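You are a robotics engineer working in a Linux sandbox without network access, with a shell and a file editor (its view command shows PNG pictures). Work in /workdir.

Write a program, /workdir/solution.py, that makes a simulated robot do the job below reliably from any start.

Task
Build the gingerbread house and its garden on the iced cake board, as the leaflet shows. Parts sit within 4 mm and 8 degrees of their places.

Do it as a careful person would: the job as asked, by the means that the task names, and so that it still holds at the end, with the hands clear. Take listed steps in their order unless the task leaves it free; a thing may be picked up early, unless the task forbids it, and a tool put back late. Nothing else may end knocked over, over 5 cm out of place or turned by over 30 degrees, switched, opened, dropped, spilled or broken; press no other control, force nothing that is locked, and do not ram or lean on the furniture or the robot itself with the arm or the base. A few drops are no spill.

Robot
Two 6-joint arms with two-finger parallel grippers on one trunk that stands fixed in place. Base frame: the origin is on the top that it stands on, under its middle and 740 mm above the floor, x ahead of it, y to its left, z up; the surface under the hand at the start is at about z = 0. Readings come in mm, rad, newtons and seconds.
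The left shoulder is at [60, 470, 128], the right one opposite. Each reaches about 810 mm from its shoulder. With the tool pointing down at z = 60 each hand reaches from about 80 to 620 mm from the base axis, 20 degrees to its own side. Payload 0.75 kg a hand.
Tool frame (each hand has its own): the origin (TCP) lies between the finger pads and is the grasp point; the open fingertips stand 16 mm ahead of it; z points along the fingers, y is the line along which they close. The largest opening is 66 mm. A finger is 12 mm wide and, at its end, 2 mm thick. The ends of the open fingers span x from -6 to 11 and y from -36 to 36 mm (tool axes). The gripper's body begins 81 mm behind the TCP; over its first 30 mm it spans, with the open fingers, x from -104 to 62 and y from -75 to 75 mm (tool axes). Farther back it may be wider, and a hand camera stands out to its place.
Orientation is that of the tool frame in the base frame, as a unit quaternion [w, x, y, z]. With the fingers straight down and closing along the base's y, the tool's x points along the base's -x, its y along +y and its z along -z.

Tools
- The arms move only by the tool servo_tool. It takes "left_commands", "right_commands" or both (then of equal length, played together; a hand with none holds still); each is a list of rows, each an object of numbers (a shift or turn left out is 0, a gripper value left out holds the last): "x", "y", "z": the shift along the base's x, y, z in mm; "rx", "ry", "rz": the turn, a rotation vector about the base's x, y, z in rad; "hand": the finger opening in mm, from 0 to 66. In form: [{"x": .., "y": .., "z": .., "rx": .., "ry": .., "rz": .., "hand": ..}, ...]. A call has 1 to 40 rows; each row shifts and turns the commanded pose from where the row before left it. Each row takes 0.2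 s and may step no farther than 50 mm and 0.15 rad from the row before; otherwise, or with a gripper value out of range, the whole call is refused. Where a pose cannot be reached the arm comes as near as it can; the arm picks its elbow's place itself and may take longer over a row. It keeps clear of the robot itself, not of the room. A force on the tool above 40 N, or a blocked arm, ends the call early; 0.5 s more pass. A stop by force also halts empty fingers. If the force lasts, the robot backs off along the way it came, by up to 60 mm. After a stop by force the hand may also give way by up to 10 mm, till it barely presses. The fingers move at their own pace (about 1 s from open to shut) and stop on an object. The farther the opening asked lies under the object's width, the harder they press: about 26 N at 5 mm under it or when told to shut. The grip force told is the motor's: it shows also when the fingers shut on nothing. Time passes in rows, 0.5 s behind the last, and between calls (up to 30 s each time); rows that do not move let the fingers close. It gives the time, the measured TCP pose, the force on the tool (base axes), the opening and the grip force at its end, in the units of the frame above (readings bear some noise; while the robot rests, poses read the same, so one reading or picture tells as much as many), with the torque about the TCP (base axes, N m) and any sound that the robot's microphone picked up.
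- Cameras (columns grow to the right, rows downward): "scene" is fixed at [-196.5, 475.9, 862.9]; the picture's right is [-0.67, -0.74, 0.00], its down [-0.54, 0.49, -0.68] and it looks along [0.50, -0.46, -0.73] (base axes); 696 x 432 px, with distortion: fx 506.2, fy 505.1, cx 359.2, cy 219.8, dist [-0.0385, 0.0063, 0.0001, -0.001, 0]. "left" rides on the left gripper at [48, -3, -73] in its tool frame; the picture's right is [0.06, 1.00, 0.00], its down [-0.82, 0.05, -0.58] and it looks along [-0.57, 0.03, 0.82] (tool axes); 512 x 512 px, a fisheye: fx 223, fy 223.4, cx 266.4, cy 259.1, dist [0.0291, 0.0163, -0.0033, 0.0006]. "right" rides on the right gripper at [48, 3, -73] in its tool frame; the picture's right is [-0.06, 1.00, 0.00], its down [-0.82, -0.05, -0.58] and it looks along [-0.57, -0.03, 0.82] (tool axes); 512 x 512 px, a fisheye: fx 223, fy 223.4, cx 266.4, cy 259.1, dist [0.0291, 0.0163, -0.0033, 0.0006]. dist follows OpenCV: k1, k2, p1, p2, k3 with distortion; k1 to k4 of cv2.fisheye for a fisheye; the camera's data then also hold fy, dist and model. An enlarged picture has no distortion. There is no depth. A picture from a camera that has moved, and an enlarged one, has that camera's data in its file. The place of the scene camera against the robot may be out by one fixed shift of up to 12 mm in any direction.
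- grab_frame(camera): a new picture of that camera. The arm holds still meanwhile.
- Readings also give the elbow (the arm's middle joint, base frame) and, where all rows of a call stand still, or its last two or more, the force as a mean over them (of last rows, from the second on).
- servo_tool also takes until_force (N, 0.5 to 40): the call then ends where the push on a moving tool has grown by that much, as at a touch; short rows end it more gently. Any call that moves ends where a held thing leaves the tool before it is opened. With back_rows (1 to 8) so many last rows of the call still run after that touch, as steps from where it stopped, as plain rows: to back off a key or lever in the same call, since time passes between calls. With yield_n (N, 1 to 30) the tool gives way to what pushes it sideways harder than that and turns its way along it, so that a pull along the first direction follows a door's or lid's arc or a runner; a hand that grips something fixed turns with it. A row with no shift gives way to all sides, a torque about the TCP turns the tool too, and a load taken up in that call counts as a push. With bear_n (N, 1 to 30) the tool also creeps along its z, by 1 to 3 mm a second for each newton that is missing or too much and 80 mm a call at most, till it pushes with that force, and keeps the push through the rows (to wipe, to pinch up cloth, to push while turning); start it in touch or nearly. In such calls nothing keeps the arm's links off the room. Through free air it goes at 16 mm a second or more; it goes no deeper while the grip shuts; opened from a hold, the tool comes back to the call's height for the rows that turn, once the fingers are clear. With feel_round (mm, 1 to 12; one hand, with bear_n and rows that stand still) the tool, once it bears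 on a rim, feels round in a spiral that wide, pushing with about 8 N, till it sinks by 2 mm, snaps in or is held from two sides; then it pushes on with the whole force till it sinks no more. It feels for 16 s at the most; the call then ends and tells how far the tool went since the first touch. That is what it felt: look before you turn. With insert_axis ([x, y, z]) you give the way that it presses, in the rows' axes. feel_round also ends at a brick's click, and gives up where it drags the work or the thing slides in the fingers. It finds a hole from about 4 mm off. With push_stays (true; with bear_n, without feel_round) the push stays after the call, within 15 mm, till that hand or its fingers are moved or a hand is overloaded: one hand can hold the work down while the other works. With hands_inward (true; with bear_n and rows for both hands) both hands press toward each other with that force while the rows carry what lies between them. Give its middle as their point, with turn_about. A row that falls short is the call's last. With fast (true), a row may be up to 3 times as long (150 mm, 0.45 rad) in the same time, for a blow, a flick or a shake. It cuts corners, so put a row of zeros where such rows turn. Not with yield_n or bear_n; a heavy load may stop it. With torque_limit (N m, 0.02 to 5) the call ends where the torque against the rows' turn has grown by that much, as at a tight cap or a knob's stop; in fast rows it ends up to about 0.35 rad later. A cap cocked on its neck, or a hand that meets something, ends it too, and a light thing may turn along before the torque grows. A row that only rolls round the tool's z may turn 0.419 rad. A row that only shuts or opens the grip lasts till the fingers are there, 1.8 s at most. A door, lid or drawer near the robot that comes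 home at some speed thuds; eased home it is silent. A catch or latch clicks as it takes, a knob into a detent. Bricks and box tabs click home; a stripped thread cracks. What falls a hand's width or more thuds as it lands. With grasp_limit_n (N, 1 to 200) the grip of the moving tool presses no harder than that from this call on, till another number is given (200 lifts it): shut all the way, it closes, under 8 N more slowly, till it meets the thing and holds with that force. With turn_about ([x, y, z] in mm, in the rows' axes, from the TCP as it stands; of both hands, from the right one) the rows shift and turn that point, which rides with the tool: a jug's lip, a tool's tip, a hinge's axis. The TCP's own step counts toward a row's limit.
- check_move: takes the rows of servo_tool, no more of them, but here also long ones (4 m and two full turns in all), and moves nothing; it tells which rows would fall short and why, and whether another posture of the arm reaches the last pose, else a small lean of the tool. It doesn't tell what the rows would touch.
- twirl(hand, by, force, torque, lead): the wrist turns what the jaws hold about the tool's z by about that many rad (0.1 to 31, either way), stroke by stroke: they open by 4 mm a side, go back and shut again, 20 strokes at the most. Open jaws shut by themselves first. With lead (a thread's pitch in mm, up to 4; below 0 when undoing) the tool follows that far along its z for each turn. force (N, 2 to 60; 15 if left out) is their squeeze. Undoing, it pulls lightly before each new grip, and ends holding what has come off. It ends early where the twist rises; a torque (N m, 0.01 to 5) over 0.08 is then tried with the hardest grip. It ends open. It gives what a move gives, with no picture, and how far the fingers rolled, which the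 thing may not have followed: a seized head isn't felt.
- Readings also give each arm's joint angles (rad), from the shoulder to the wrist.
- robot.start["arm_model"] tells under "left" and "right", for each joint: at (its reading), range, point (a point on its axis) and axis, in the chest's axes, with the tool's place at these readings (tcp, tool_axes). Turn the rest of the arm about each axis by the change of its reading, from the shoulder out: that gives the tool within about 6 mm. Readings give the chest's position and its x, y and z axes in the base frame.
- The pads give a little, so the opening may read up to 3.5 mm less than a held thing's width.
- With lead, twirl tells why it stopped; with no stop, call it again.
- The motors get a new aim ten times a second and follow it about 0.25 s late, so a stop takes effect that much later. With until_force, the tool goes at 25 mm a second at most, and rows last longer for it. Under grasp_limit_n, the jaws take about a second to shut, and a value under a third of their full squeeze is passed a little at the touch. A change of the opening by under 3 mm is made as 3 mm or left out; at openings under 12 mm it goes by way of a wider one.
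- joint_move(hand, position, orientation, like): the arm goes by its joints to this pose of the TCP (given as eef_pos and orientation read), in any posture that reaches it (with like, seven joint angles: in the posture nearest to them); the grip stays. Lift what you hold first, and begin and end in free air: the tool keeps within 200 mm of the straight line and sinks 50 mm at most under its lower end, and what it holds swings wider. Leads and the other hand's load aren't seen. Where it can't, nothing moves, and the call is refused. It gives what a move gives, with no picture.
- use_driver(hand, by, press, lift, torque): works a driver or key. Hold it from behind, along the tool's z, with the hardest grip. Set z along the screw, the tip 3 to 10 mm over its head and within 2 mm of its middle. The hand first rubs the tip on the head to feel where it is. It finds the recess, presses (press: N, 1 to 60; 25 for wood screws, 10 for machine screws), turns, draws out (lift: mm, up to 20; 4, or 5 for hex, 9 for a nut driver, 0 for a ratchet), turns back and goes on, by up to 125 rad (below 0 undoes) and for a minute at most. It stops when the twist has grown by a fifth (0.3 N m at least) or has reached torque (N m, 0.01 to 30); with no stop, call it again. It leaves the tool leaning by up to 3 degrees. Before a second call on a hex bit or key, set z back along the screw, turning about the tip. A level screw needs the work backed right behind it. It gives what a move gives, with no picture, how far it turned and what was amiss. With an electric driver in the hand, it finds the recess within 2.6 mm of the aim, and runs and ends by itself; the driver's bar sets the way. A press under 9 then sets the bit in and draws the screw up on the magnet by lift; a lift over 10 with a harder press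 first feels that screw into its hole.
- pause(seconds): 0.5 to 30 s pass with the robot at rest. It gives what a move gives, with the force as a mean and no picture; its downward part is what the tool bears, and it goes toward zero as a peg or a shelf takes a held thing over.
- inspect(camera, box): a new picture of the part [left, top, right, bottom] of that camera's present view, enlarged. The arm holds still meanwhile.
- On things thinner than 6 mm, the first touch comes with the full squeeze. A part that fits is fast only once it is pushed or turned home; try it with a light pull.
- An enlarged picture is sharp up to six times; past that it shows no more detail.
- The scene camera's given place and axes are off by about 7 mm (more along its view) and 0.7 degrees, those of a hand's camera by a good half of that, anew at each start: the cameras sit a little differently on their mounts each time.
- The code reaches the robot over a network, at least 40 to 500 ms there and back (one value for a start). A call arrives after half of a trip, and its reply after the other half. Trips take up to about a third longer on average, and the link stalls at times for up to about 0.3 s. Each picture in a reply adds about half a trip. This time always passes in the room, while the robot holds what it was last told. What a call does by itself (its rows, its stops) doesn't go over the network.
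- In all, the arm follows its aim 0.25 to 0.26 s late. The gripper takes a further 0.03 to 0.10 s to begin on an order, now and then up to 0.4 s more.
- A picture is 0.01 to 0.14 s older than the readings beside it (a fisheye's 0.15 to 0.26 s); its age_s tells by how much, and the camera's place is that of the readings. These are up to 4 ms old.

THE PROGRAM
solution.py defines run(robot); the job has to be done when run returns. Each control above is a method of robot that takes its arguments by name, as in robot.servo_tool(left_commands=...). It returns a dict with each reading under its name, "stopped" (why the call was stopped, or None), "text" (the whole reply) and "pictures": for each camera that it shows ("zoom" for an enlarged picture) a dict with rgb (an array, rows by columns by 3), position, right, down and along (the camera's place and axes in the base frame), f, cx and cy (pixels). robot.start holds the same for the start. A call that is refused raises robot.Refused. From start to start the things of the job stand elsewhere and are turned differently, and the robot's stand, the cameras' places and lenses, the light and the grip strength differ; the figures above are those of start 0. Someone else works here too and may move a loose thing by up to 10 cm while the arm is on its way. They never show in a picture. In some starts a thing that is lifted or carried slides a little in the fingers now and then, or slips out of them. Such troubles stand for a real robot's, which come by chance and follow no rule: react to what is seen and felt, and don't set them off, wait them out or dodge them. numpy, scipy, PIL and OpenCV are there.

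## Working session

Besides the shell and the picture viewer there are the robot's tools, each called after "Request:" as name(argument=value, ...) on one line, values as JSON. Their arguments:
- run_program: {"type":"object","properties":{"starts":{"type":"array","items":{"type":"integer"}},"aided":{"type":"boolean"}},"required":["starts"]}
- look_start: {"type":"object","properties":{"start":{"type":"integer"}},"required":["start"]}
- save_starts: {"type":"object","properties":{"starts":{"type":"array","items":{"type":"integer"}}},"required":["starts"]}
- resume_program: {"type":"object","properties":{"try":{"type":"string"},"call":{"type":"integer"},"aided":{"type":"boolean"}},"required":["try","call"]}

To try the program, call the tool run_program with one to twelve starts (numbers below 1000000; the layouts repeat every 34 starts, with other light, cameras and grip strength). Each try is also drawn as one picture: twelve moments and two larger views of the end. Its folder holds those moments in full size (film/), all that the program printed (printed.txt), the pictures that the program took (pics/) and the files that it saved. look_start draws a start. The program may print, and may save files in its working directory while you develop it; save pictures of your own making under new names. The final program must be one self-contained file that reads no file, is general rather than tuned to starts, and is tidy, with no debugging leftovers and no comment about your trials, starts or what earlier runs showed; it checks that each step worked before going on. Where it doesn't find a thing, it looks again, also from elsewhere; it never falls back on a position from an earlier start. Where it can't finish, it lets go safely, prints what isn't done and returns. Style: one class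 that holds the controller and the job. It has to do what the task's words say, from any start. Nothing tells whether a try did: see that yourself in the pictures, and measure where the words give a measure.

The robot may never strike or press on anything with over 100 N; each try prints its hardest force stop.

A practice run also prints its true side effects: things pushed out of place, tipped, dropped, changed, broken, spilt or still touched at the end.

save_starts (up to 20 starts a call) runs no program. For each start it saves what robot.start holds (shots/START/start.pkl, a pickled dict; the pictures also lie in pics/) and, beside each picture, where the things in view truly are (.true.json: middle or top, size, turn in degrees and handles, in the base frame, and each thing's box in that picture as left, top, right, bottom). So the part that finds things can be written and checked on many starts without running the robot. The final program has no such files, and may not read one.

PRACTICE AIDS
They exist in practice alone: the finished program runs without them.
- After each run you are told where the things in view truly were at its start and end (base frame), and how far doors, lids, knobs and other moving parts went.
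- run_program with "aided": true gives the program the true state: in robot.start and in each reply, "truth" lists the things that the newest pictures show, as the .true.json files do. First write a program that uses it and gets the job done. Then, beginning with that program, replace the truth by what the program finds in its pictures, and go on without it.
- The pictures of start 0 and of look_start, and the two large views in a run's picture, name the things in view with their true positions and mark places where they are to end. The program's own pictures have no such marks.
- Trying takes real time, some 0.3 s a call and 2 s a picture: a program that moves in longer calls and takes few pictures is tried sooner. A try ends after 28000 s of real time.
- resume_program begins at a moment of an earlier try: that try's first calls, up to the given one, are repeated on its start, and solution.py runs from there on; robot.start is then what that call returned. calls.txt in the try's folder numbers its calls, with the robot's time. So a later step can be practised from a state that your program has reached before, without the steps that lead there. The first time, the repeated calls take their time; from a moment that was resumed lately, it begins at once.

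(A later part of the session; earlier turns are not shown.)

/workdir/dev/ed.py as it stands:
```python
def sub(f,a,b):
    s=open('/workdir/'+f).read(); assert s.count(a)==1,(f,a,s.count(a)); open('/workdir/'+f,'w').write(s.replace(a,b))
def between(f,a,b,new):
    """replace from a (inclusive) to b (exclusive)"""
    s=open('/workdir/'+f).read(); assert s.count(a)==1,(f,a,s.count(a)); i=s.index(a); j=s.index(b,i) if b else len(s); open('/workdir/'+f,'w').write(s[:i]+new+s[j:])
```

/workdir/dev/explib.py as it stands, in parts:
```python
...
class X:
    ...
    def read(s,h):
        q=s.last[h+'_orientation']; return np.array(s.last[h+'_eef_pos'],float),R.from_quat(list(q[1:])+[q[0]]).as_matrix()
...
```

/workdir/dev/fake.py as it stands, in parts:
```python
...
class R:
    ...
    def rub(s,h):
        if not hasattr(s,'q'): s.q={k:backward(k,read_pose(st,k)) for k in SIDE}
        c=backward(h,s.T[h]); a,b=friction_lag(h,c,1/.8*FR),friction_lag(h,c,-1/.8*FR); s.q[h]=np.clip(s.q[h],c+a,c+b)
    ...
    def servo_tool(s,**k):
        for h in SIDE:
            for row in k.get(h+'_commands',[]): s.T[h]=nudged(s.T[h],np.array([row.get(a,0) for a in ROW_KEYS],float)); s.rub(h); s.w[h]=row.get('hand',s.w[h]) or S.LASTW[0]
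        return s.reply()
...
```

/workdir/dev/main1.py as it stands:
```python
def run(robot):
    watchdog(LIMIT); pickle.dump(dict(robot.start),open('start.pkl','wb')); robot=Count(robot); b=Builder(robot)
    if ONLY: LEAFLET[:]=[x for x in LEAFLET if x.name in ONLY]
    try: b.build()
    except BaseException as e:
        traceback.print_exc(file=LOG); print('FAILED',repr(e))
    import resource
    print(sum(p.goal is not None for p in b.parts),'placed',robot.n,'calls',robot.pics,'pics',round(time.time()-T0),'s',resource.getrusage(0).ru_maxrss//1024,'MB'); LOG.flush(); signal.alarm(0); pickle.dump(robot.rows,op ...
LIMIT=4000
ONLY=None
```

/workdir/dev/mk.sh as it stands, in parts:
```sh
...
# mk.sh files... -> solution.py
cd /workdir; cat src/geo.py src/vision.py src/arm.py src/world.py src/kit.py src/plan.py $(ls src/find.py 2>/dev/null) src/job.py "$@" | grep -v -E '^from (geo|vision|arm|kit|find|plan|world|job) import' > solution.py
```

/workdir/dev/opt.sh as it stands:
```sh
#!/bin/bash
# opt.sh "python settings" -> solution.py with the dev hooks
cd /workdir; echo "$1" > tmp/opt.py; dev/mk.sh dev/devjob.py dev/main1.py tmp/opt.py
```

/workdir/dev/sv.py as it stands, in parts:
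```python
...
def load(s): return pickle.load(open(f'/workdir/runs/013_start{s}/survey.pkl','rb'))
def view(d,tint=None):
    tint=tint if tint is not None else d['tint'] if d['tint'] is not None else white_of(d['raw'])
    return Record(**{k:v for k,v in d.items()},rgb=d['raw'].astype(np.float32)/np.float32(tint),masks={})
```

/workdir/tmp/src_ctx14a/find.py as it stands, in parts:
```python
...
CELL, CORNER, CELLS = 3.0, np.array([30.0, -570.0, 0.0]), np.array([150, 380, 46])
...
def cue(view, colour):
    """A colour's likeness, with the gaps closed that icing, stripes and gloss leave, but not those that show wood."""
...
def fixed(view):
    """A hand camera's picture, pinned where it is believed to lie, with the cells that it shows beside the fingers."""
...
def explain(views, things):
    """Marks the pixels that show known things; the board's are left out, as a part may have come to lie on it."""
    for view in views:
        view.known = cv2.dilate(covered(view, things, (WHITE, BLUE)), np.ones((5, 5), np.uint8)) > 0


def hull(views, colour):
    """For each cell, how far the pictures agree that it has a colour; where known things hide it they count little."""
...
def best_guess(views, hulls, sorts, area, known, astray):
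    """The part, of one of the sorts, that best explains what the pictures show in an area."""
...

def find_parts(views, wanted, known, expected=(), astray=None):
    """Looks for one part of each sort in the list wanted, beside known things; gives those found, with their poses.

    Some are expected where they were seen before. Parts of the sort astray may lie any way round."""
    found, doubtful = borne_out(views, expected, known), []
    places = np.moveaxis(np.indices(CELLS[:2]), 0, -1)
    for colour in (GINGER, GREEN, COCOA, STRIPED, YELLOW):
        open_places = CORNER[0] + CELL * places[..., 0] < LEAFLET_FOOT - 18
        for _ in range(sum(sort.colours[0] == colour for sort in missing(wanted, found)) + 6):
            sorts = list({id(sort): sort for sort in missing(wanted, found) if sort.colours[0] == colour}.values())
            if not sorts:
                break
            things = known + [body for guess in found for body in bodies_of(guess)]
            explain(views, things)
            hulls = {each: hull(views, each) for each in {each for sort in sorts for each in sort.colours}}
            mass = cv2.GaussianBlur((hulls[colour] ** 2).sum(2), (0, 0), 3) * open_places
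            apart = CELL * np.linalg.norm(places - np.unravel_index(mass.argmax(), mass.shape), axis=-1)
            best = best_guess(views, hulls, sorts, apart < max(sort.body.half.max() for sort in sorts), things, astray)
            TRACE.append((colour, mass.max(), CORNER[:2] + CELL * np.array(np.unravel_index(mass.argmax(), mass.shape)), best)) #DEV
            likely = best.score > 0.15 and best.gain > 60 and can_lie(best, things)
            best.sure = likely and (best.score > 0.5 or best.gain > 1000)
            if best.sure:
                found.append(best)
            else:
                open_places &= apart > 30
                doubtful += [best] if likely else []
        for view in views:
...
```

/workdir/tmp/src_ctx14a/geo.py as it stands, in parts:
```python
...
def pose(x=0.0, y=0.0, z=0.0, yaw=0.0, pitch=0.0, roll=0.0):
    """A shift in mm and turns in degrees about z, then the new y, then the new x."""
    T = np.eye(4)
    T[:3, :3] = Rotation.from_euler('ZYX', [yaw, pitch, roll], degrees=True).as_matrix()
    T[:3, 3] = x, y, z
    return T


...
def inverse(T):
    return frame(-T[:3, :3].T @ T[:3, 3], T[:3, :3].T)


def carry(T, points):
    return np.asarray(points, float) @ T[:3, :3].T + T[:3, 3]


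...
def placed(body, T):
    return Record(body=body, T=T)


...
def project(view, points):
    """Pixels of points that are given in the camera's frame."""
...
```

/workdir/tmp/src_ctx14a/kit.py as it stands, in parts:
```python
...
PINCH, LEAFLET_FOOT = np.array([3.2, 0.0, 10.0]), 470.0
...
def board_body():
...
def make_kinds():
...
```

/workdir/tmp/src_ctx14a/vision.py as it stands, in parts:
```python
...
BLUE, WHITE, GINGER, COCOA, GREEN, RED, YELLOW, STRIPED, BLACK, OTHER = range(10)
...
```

```bash
cd /workdir/dev; cat sv.py; cat > /workdir/tmp/c21.py <<'E'
import sys; sys.path.insert(0,'/workdir/dev')
from sv import *
from find import *
import find
D=pickle.load(open(sys.argv[1],'rb')); V=[fixed(view(d)) for d in D['views']]
P=np.array([float(x) for x in sys.argv[2:5]]); tiles=[]
for v in V:
    l=carry(inverse(v.T),P)
    if np.linalg.norm(l)>420 or l[2]<0: continue
    c,r=project(v,l[None])[0].round().astype(int)
    if not(60<c<452 and 60<r<452): continue
    s=np.s_[r-60:r+60,c-60:c+60]
    a=np.clip(v.rgb[s],0,255).astype(np.uint8); m=np.dstack([(cue(v,COCOA)[s]*255).astype(np.uint8)]*3)
    tiles.append(cv2.resize(np.vstack([a,m]),None,fx=2,fy=2,interpolation=cv2.INTER_NEAREST))
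cv2.imwrite('/workdir/tmp/c21a.png',np.hstack(tiles[:6])[...,::-1])
E
python3 /workdir/tmp/c21.py ../runs/023_start21/survey76.pkl 185 -198 20; timeout 300 python3 trace.py ../runs/023_start21/survey76.pkl; grep -n "def likeness" -A32 ../src/vision.py
```

```text
from dv import *
from kit import *
RUNS=[38,39,40,41,42,43,44,45,46,47,48]
def load(s): return pickle.load(open(f'/workdir/runs/013_start{s}/survey.pkl','rb'))
def view(d,tint=None):
    tint=tint if tint is not None else d['tint'] if d['tint'] is not None else white_of(d['raw'])
    return Record(**{k:v for k,v in d.items()},rgb=d['raw'].astype(np.float32)/np.float32(tint),masks={})
['023_start21', 'survey76.pkl'] 17
   2 mass 1.24 [ 285. -303.] fence [ 286. -303.   10.] up 1.00 s0.49 g594 sh0.24
   2 mass 1.19 [ 285. -219.] fence [ 287. -209.   10.] up 1.00 s0.52 g703 sh0.27
   2 mass 0.33 [ 282. -333.] fence [ 286. -303.   10.] up 1.00 s0.49 g594 sh0.24
   2 mass 0.32 [423. 348.] fence [424. 350.  12.] up 1.00 s0.08 g-3 sh-0.40
   3 mass 2.15 [ 216. -207.] chimney [ 212. -214.   13.] up 1.00 s0.60 g803 sh0.22
   3 mass 1.73 [ 156. -192.] door [ 133. -195.    7.] up 0.22 s0.34 g283 sh0.13
   3 mass 0.73 [435. 153.] door [425. 189.  11.] up 1.00 s0.03 g0 sh0.00
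   3 mass 0.69 [ 447. -135.] door [ 429. -137.   10.] up 1.00 s0.00 g-130 sh-0.40
   3 mass 0.47 [405. 150.] door [426. 188.  11.] up 1.00 s0.01 g0 sh0.00
   3 mass 0.44 [420. 180.] door [426. 197.  11.] up 1.00 s0.10 g0 sh0.00
   3 mass 0.37 [ 285. -300.] door [ 291. -297.    9.] up 1.00 s0.21 g7 sh0.01
   3 mass 0.32 [423. 255.] door [424. 276.   6.] up 1.00 s0.12 g0 sh0.00
   7 mass 0.23 [ 450. -132.] cane [ 487. -128.   10.] up 1.00 s0.01 g-56 sh-0.18
   7 mass 0.19 [ 156. -186.] cane [ 160. -189.   -3.] up 1.00 s0.05 g-360 sh-0.32
   7 mass 0.19 [438. 153.] cane [414. 235.  10.] up 0.01 s0.00 g-9 sh-0.40
   6 mass 0.59 [ 285. -393.] lollipop [ 286. -393.   15.] up 1.00 s0.75 g229 sh0.17
34:def likeness(view, colour):
35-    """How much each pixel looks like one of the kit's colours, from 0 to 1."""
36-    if colour not in view.masks:
37-        r, g, b = np.moveaxis(cv2.GaussianBlur(view.rgb, (0, 0), 0.8) + 6, -1, 0)
38-        warm, deep, top = np.log(r / g), np.log(g / b), np.maximum(r, g)
39-        view.masks[colour] = {
40-            BLUE: lambda: ramp(-warm - deep, 0.09, 0.22) * ramp(b, 35, 50),
41-            WHITE: lambda: ramp(np.abs(warm + deep), 0.36, 0.2) * ramp(np.abs(warm), 0.2, 0.1) * ramp(g, 70, 100),
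42-            GINGER: lambda: ramp(warm, 0.33, 0.48) * ramp(deep, 0.05, 0.2),
43-            COCOA: lambda: ramp(warm, 0.14, 0.28) * ramp(top, 150, 115) * ramp(warm - deep, -0.08, 0.06),
44-            GREEN: lambda: ramp(-warm, 0.03, 0.2) * ramp(deep, 0.1, 0.25),
45-            RED: lambda: ramp(warm - 1.5 * deep.clip(0), 0.18, 0.42) * ramp(r, 30, 45),
46-            YELLOW: lambda: ramp(deep - warm, 0.33, 0.6) * ramp(np.abs(warm - 0.25), 0.25, 0.15),
47-            STRIPED: lambda: ramp(deep, 0.24, 0.12) * ramp(top, 50, 70),
48-            BLACK: lambda: ramp(top, 85, 60) * ramp(np.abs(warm), 0.22, 0.14) * ramp(np.abs(deep), 0.3, 0.2),
49-        }[colour]().astype(np.float32)
50-    return view.masks[colour]
51-
52-
53-def first_met(things, origin, rays):
54-    """Depth, colour and thing's number of what each ray meets first."""
55-    depth, colour, which = np.full(len(rays), np.inf), np.full(len(rays), OTHER), np.full(len(rays), -1)
56-    for k, thing in enumerate(things):
57-        d, piece = cast(thing.body, thing.T, origin, rays)
58-        nearer = d < depth
59-        depth[nearer], colour[nearer], which[nearer] = d[nearer], thing.body.colours[piece[nearer]], k
60-    return depth, colour, which
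61-
62-
63-def white_in(view, thing, things):
64-    """The camera's white, from the pixels that show a thing's white pieces."""
65-    pixels = block(np.arange(40, 470, 4), np.arange(40, 470, 4), [0])[:, :2]
66-    _, colour, which = first_met(things, view.T[:3, 3], unproject(view, pixels) @ view.T[:3, :3].T)
```

View /workdir/tmp/c21a.png

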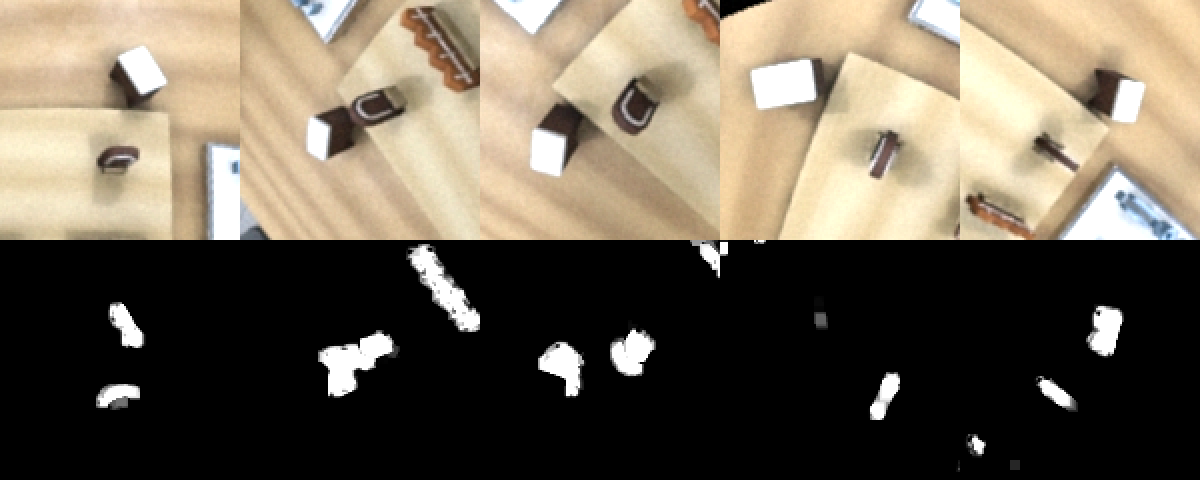

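```bash
cd /workdir/dev; grep -n "def dump_survey" -A8 devjob.py; cat > cocoa.py <<'E'
"""cocoa.py pkl...: door and chimney on each other's spots"""
from sv import *
from find import *
import re
K=make_kinds(); nm={id(v):k for k,v in K.items()}
for a in sys.argv[1:]:
    t=time.time(); D=pickle.load(open(a,'rb')); V=[fixed(view(d)) for d in D['views']]
    log=open(os.path.dirname(a)+'/log.txt').read().split('ROUTE')[0]
    known=[placed(board_body(),T) for k,T,f in D['things'] if k=='board']; spots=[]
    for n,p,y in re.findall(r'FOUND (.*?) \[(.*?)\] yaw (\S+)',log):
        T=pose(*map(float,p.split()),float(y))
        if n in('door','chimney'): spots.append((n,T))
        else: known+=[placed(b,T) for b in (K[n].far,K[n].holder) if b]
    explain(V,known); H={c:hull(V,c) for c in (COCOA,WHITE)}; places=np.moveaxis(np.indices(CELLS[:2]),0,-1); out=[]
    for n,T in sorted(spots,key=lambda s:s[0]):
        area=np.linalg.norm(CORNER[:2]+CELL*places-T[:2,3],axis=-1)<25
        out.append('@'+n[:2]+' '+' '.join('%s s%.2f g%d sh%.2f'%(s[:2],g.score,g.gain,g.gain/max(g.size,1)) for s in('chimney','door') for g in [best_guess(V,H,[K[s]],area,known,None)]))
    print(a.split('/')[-2],' | '.join(out),'%.0fs'%(time.time()-t),flush=True)
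E
first(){ ls $1/survey*.pkl | awk -F'survey' '{print $2+0" "$0}' | sort -n | head -1 | cut -d' ' -f2; }
A=""; B=""; i=0; for d in ../runs/023_start2{1,4,0,2,3,5,6,7} ../runs/022_start17{0,1}; do if [ $((i%2)) = 0 ]; then A="$A $(first $d)"; else B="$B $(first $d)"; fi; i=$((i+1)); done
export OMP_NUM_THREADS=1 OPENBLAS_NUM_THREADS=1; timeout 200 python3 cocoa.py $A > ../tmp/a.txt 2>&1 & timeout 200 python3 cocoa.py $B > ../tmp/b.txt 2>&1; wait; cat ../tmp/a.txt ../tmp/b.txt
```

```text
50:def dump_survey(self,views,guessed):
51-    self.say('SURVEY',len(views),'views',len(guessed),'found')
52-    pickle.dump(dict(views=[dict(raw=v.raw,read=v.read,T=v.T,model=v.model,f=v.f,fy=v.fy,cx=v.cx,cy=v.cy,dist=v.dist,tint=v.hand.tint) for v in views],
53-        things=[(t.name,t.T,t.found) for t in [self.board]+self.parts],found=[([n for n,k in self.kinds.items() if k is g.sort][0],g.T) for g in guessed]),open('survey%d.pkl'%self.robot.n,'wb'))
54-Builder.trace=trace; Builder.dump_survey=dump_survey
55-_way=Builder.way_to
56-def way_to(self,hand,q,m=14.,d=0):
57-    w=_way(self,hand,q,m,d)
58-    if w is None:
023_start21 @ch ch s0.60 g803 sh0.22 do s0.72 g459 sh0.35 | @do ch s0.99 g1775 sh0.54 do s0.35 g313 sh0.13 11s
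023_start20 @ch ch s1.02 g1529 sh0.58 do s0.41 g576 sh0.33 | @do ch s0.55 g158 sh0.05 do s0.84 g641 sh0.50 10s
023_start23 @ch ch s0.93 g1686 sh0.53 do s0.23 g192 sh0.17 | @do ch s0.43 g-266 sh-0.08 do s0.81 g360 sh0.37 10s
023_start26 @ch ch s0.91 g1803 sh0.55 do s0.26 g185 sh0.08 | @do ch s0.42 g-122 sh-0.04 do s0.85 g460 sh0.40 12s
022_start170 @ch ch s0.90 g1774 sh0.53 do s0.16 g406 sh0.37 | @do ch s0.60 g1756 sh0.52 do s0.77 g401 sh0.36 12s
023_start24 @ch ch s0.95 g1418 sh0.52 do s0.53 g1019 sh0.56 | @do ch s0.39 g-65 sh-0.02 do s0.81 g436 sh0.34 11s
023_start22 @ch ch s1.10 g1912 sh0.57 do s0.49 g838 sh0.36 | @do ch s0.43 g-8 sh-0.00 do s0.85 g593 sh0.44 11s
023_start25 @ch ch s1.11 g1771 sh0.56 do s0.49 g705 sh0.33 | @do ch s0.43 g43 sh0.01 do s0.86 g596 sh0.46 10s
023_start27 @ch ch s1.12 g1678 sh0.57 do s0.44 g627 sh0.29 | @do ch s0.39 g91 sh0.03 do s0.88 g626 sh0.51 11s
022_start171 @ch ch s1.08 g1797 sh0.58 do s0.40 g573 sh0.27 | @do ch s0.48 g85 sh0.02 do s0.87 g655 sh0.50 12s
```

```bash
cd /workdir; python3 - <<'E'
import sys; sys.path.insert(0,'dev')
from ed import sub
f='src/find.py'
sub(f,"""    places = np.moveaxis(np.indices(CELLS[:2]), 0, -1)
    for colour in (GINGER, GREEN, COCOA, STRIPED, YELLOW):
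        open_places = CORNER[0] + CELL * places[..., 0] < LEAFLET_FOOT - 18
""","""    for colour in (GINGER, GREEN, COCOA, STRIPED, YELLOW):
        open_places = CORNER[0] + CELL * np.indices(CELLS[:2])[0] < LEAFLET_FOOT - 18
""")
sub(f,"""            apart = CELL * np.linalg.norm(places - np.unravel_index(mass.argmax(), mass.shape), axis=-1)
            best = best_guess(views, hulls, sorts, apart < max(sort.body.half.max() for sort in sorts), things, astray)
""","""            apart = near = from_peak(mass)
            if colour == COCOA and len(sorts) > 1:  # The door may pass for the chimney, so both spots compete.
                near = np.minimum(apart, from_peak(mass * (apart > 30)))
            best = best_guess(views, hulls, sorts, near < max(sort.body.half.max() for sort in sorts), things, astray)
""")
sub(f,"""def find_parts(views,""","""def from_peak(mass):
    \"\"\"How far each place of the table lies from where a map of it is highest.\"\"\"
    rows, columns = np.indices(mass.shape)
    row, column = np.unravel_index(mass.argmax(), mass.shape)
    return CELL * np.hypot(rows - row, columns - column)


def find_parts(views,""")
E
cd dev; export OMP_NUM_THREADS=1 OPENBLAS_NUM_THREADS=1; (timeout 250 python3 trace.py ../runs/023_start21/survey76.pkl ../runs/023_start24/survey74.pkl > ../tmp/a.txt 2>&1 & timeout 250 python3 trace.py $(ls ../runs/022_start170/survey*.pkl | head -1) $(ls ../runs/023_start23/survey*.pkl | head -1) > ../tmp/b.txt 2>&1; wait); cat ../tmp/a.txt ../tmp/b.txt | grep -v "^   [27] "; cat fakes.sh; cat > ../solution.py <<'E'
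def run(robot):
    def show(t,r): print(t,r['clock'],r['left_eef_pos'],r['left_ft_force'],r['left_width'],r['left_grasp_force'],r['right_width'],r['right_grasp_force'])
    shut=[{'hand':0.0},{'x':0.0}]
    for k in range(4):
        show('5',robot.servo_tool(left_commands=shut,grasp_limit_n=5.0))
        show('g5',robot.servo_tool(right_commands=shut,grasp_limit_n=5.0))
        show('16',robot.servo_tool(left_commands=shut,grasp_limit_n=16.0))
        robot.servo_tool(left_commands=shut,grasp_limit_n=5.0)
        robot.servo_tool(right_commands=shut,grasp_limit_n=16.0)
        robot.servo_tool(left_commands=[{'hand':21.},{'x':0.0}],grasp_limit_n=16.0)
        robot.servo_tool(left_commands=[{'x':0.9,'y':0.5,'z':-0.3},{'x':0.0}])
E
```

```text
['023_start21', 'survey76.pkl'] 17
   3 mass 2.15 [ 216. -207.] chimney [ 150. -185.    2.] up 1.00 s0.99 g1775 sh0.54
   3 mass 2.02 [ 216. -207.] door [ 216. -207.    8.] up 1.00 s0.71 g413 sh0.33
   6 mass 0.59 [ 285. -393.] lollipop [ 286. -393.   15.] up 1.00 s0.75 g229 sh0.17
['023_start24', 'survey74.pkl'] 17
   3 mass 7.25 [ 141. -162.] chimney [ 154. -156.   13.] up -0.08 s0.95 g1418 sh0.52
   3 mass 2.38 [ 210. -207.] door [ 212. -207.    8.] up 1.00 s0.81 g428 sh0.34
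   6 mass 0.45 [ 276. -396.] lollipop [ 277. -397.   13.] up 1.00 s0.75 g171 sh0.12
['022_start170', 'survey79.pkl'] 17
   3 mass 2.48 [ 213. -258.] chimney [ 250. -240.    9.] up 1.00 s0.90 g1776 sh0.52
   3 mass 2.51 [ 213. -258.] door [ 217. -257.    8.] up 1.00 s0.78 g399 sh0.38
   6 mass 0.40 [ 291. -441.] lollipop [ 292. -444.   13.] up 1.00 s0.72 g132 sh0.11
['023_start23', 'survey74.pkl'] 17
   3 mass 2.74 [ 204. -258.] chimney [ 208. -353.   11.] up 1.00 s0.93 g1686 sh0.53
   3 mass 2.74 [ 204. -258.] door [ 206. -258.    7.] up 1.00 s0.81 g360 sh0.37
   6 mass 0.54 [ 276. -447.] lollipop [ 279. -447.   13.] up 1.00 s0.78 g163 sh0.14
#!/bin/bash
# fakes.sh starts... : fake robot on several layouts, two at a time
cd /workdir; printf '%s\n' "$@" | xargs -P2 -I{} sh -c 'timeout 280 python3 dev/fake.py {} 270 > tmp/fake{}.out 2>&1'
for s in "$@"; do echo "$s $(tail -1 tmp/fake$s.out) $(grep -c : tmp/fake$s.out) troubles | $(grep -E 'ROUTE|ROOM' tmp/fake$s/log.txt | python3 -c "
import sys,re
o=[]
for l in sys.stdin:
    if 'ROUTE' in l: o.append(re.search(r'ROUTE (..)',l)[1]+''.join(x[0] for x in re.findall(r'left|right',l)).upper()+'%.0f'%float(l.split()[-1]))
    elif float(l.split()[-1])<4 and '(' not in o[-1]: o[-1]+='(%.1f)'%float(l.split()[-1])
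print(' '.join(o))")"; done
```

Request:
resume_program(try="023_start25", call=446)

```text
start 25: the program ran to its end; ended at 1006 s after 28 calls; force stops 0; side effects: house roof1 is still touched; picture: runs/032_start25/film.png
truly, at the start (base frame, mm): iced cake board middle [324.0, -46.0, 15.0], turned -93.0 degrees; doorway gable middle [434.0, 359.0, 64.0], turned -89.0 degrees; gingerbread wall middle [369.0, 358.0, 40.0], turned -89.0 degrees; gingerbread roof middle [238.0, 327.0, 22.0], turned 179.0 degrees; window gable middle [435.0, 215.0, 64.0], turned -89.0 degrees; gingerbread wall middle [370.0, 214.0, 40.0], turned -89.0 degrees; gingerbread roof middle [209.0, 210.0, 22.0], turned -87.0 degrees; split-top tree biscuit middle [360.0, -255.0, 41.0], turned -90.0 degrees; pointed tree biscuit middle [425.0, -255.0, 46.0], turned -90.0 degrees; gingerbread fence middle [285.0, -258.0, 27.0], turned -90.0 degrees; candy cane middle [360.0, -447.0, 46.0], turned -90.0 degrees; split-top tree biscuit middle [360.0, -345.0, 41.0], turned -90.0 degrees; pointed tree biscuit middle [425.0, -345.0, 46.0], turned -90.0 degrees; gingerbread fence middle [285.0, -353.0, 27.0], turned -90.0 degrees; candy cane middle [425.0, -447.0, 46.0], turned -90.0 degrees; chocolate door biscuit middle [215.0, -255.0, 32.0], turned -90.0 degrees
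truly, at the end (base frame, mm): iced cake board middle [324.0, -46.0, 15.0], turned -93.0 degrees; doorway gable middle [329.0, -47.0, 68.0], turned -94.0 degrees; gingerbread wall middle [367.0, -88.0, 44.0], turned -3.0 degrees; gingerbread roof middle [238.0, 327.0, 22.0], turned 179.0 degrees; window gable middle [409.0, -51.0, 68.0], turned -94.0 degrees; gingerbread wall middle [372.0, -10.0, 44.0], turned 177.0 degrees; gingerbread roof middle [265.0, -7.0, 258.0], turned -8.0 degrees; split-top tree biscuit middle [360.0, -255.0, 41.0], turned -90.0 degrees; pointed tree biscuit middle [425.0, -255.0, 46.0], turned -90.0 degrees; gingerbread fence middle [285.0, -258.0, 27.0], turned -90.0 degrees; candy cane middle [360.0, -447.0, 46.0], turned -90.0 degrees; split-top tree biscuit middle [360.0, -345.0, 41.0], turned -90.0 degrees; pointed tree biscuit middle [425.0, -345.0, 46.0], turned -90.0 degrees; gingerbread fence middle [285.0, -353.0, 27.0], turned -90.0 degrees; candy cane middle [425.0, -447.0, 46.0], turned -90.0 degrees; chocolate door biscuit middle [301.0, -24.0, 36.0], turned -3.0 degrees
5 963.8 [262.9, 24.7, 284.4] [-2.9, 2.9, 0.1] 6.2 7.1 15.4 13.8
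g5 965.0 [262.6, 24.4, 284.3] [-2.2, 2.8, 0.1] 6.2 6.8 15.9 7.2
16 966.8 [262.6, 24.3, 284.2] [-3.2, 3.7, -0.3] 5.4 14.6 16.7 7.9
5 975.1 [263.9, 24.1, 284.2] [-3.0, 1.3, 1.3] 6.2 7.2 15.4 15.7
g5 976.3 [263.8, 23.9, 284.3] [-3.2, 0.0, 1.5] 6.2 6.9 15.9 8.1
16 978.0 [263.8, 23.8, 284.2] [-1.8, 0.6, 1.7] 5.4 14.0 16.5 7.1
5 986.3 [265.0, 23.7, 283.3] [-1.0, -2.9, 2.5] 6.2 7.2 15.4 15.9
g5 987.5 [264.8, 23.5, 283.2] [-2.4, -3.2, 2.8] 6.2 6.4 15.9 7.9
16 989.3 [264.7, 23.5, 283.1] [-0.4, -4.1, 2.5] 5.4 14.2 16.5 7.1
5 997.7 [265.0, 23.5, 282.2] [-2.1, -0.7, -0.4] 6.2 7.8 15.1 15.6
g5 998.9 [264.7, 23.4, 282.2] [-2.0, -2.3, 0.1] 6.2 7.0 15.9 6.8
16 1000.7 [264.7, 23.3, 282.1] [-4.8, 3.9, 0.0] 5.4 14.7 16.5 7.0
```

```bash
cd /workdir; dev/opt.sh "LIMIT=5000; ONLY=None" >/dev/null; dev/fakes.sh 4 1; cat dev/final.sh; dev/final.sh; python3 dev/unused.py; awk 'length>120' solution.py | wc -l; wc solution.py; grep -n "say\|DEV\|pickle\|open(" solution.py; grep -n "^import\|^from\|^class" solution.py; tail -8 solution.py
```

```text
4 17 placed 1008 calls 246 pics 113 s 274 MB 0 troubles | wiL0 doL0 waLR14 waL1(3.5) doR1 roR10(3.7) roL1 chR0 spR1 spRL9 poR4 poRL10(3.8) feR1 feR1 loR0 caR0 caR0
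1 5 placed 1146 calls 337 pics 160 s 274 MB 9 troubles | wiL0 doL0 waLRLR17(3.5) waL1(3.5) doR1 roLRL16 roLRL16 roLRL17 roLRL18 roLRL19 roLRL19 roLRL20 roLRL20
#!/bin/bash
# final.sh -> solution.py without the dev hooks
cd /workdir; python3 - <<'P'
import re
out=[]
for n in 'head geo vision arm world kit plan find job main'.split():
    L=[l for l in open('src/%s.py'%n).read().split('\n') if not l.endswith('#DEV') and not re.match(r'from (geo|vision|arm|kit|find|plan|world|job) import',l)]
    out.append('\n'.join(L).strip('\n'))
s=out[0]+'\n'+'\n\n\n'.join(out[1:])+'\n'
open('solution.py','w').write(re.sub(r'\n{4,}','\n\n\n',s))
P
unused top ['run']
Builder unused methods ['__init__']
undefined self. set()
tool_at unused {'self'}
bodies unused {'self'}
around unused {'self'}
unread fields []
0
  2269  15088 120314 solution.py
6:import numpy as np
7:import cv2
8:from types import SimpleNamespace as Record
9:from scipy.linalg import block_diag
10:from scipy.sparse.csgraph import dijkstra
11:from scipy.spatial import ConvexHull
12:from scipy.spatial.distance import cdist
13:from scipy.spatial.transform import Rotation
1457:class Builder:
            self.do_steps()
        self.attempt('clearing the hands', self.clear_hands)
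        undone = [step.name for step in LEAFLET if not self.part_at(step)]
        print('Not in place: %s.' % ', '.join(undone) if undone else 'The house and its garden are built.')


def run(robot):
    Builder(robot).build()
```

```bash
cd /workdir; cat dev/fake.py | head -120
```

```text
"""kinematic stand-in robot, no pictures of worth: only to catch hangs and crashes"""
import sys,pickle,signal,faulthandler,os
sys.path[:0]=['/workdir']
W='/workdir/tmp/fake'+sys.argv[1]; os.makedirs(W,exist_ok=True); os.chdir(W)
faulthandler.dump_traceback_later(int(sys.argv[2]),exit=True)
import solution as S, numpy as np, json
from solution import *
s=int(sys.argv[1]); st=pickle.load(open(f'/workdir/shots/{s}/start.pkl','rb')); tr={}
for c in ('scene','left','right'):
    d=json.load(open(f'/workdir/shots/{s}/pics/000_{c}.true.json'))
    for t in (d if isinstance(d,list) else d['things']): tr[(t['name'],tuple(t['centre']))]=t
st['truth']=list(tr.values())
FR=float(sys.argv[3]) if len(sys.argv)>3 else 1.0
class R:
    Refused=EOFError; start=st
    def __init__(s): s.T={h:read_pose(st,h) for h in SIDE}; s.w={h:66. for h in SIDE}; s.M={h:inverse(s.T[h])@as_view(st['pictures'][h]).read for h in SIDE}
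    def rub(s,h):
        if not hasattr(s,'q'): s.q={k:backward(k,read_pose(st,k)) for k in SIDE}
        c=backward(h,s.T[h]); a,b=friction_lag(h,c,1/.8*FR),friction_lag(h,c,-1/.8*FR); s.q[h]=np.clip(s.q[h],c+a,c+b)
    def real(s,h): s.rub(h); return forward(h,s.q[h])
    def reply(s):
        r={'stopped':None,'text':'','left_ft_force':[0,0,0],'right_ft_force':[0,0,0]}
        for h in SIDE:
            x,y,z,w=Rotation.from_matrix(s.real(h)[:3,:3]).as_quat(); r.update({h+'_eef_pos':s.real(h)[:3,3],h+'_orientation':[w,x,y,z],h+'_width':s.w[h]})
        return r
    def joint_move(s,hand,position,orientation,like): s.T[hand]=read_pose({'a_eef_pos':position,'a_orientation':orientation},'a'); return s.reply()
    def servo_tool(s,**k):
        for h in SIDE:
            for row in k.get(h+'_commands',[]): s.T[h]=nudged(s.T[h],np.array([row.get(a,0) for a in ROW_KEYS],float)); s.rub(h); s.w[h]=row.get('hand',s.w[h]) or S.LASTW[0]
        return s.reply()
    def grab_frame(s,camera,box=None):
        C=s.real(camera)@s.M[camera]; p=dict(st['pictures'][camera],position=C[:3,3],right=C[:3,0],down=C[:3,1],along=C[:3,2]); return {'pictures':{camera:p,'zoom':p},'stopped':None}
    inspect=grab_frame
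S.snap=lambda *a:None; S.lead=lambda *a:(0,0); S.watchdog=lambda s:None; S.Builder.dump_survey=lambda *a:None
S.LASTW=[6]; _rf=S.Builder.reach_for
def rf(self,hand,part,grasp): S.LASTW[0]=grasp.width; return _rf(self,hand,part,grasp)
S.Builder.reach_for=rf
def measure(self,views,*things,least=0.4): return 0.9
S.Builder.measure=measure; S.white_in=lambda *a:np.ones(3)
tb=[t for t in st['truth'] if 'board' in t['name']][0]
S.find_board=lambda v,b:pose(*tb['centre'][:2],0,tb['yaw'])
def fp(views,wanted,known,expected=(),astray=None):
    out=[]; wanted=list(wanted); byname={}
    for t in st['truth']+[dict(name='chimney',centre=[150,-200,0],yaw=20),dict(name='lollipop',centre=[285,-394,0],yaw=90)]:
        n=NAMES.get(t['name'],t['name']); k=S.KINDS.get(n)
        if k is not None and any(k is w for w in wanted):
            del wanted[[k is w for w in wanted].index(True)]
            T=pose(*t['centre'][:2],0 if n=='chimney' else 10 if n!='roof' else max(0,t['centre'][2]-12),t['yaw'])
            out.append(Record(sort=k,T=T@pose(-11) if n=='cane' else T,holder=k.holder,score=1,gain=1,size=1,sure=True))
    return out
S.find_parts=fp; S.KINDS=make_kinds(); S.make_kinds=lambda:S.KINDS
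S.fixed=lambda v:v
S.run(R())
```

```bash
cd /workdir; head -3 tmp/fake1.out; python3 - <<'E'
import sys; sys.path.insert(0,'dev')
from ed import sub
sub('dev/fake.py',"s.rub(h); s.w[h]=row.get('hand',s.w[h]) or S.LASTW[0]","s.rub(h); s.fingers(h,row.get('hand'))")
sub('dev/fake.py',"    def real(s,h):","""    shut={}
    def fingers(s,h,w):
        if w is None: return
        if w or not s.shut.get(h): s.w[h]=w or S.LASTW[0]
        s.shut[h]=not w
    def real(s,h):""")
E
dev/opt.sh "LIMIT=5000; ONLY=None" >/dev/null; dev/fakes.sh 1; dev/final.sh; cp solution.py tmp/final_ctx14a.py
```

```text
roof: a part has slipped out of the fingers
roof: a part has slipped out of the fingers
roof: a part has slipped out of the fingers
1 17 placed 1090 calls 258 pics 132 s 274 MB 0 troubles | wiL0 doL0 waLRLR17(3.5) waL1(3.5) doR1 roLRL16 roL1 chR1 spR1 spRL9 poR4 poRL10(3.8) feR1 feR1 loR0 caR0 caR0
```

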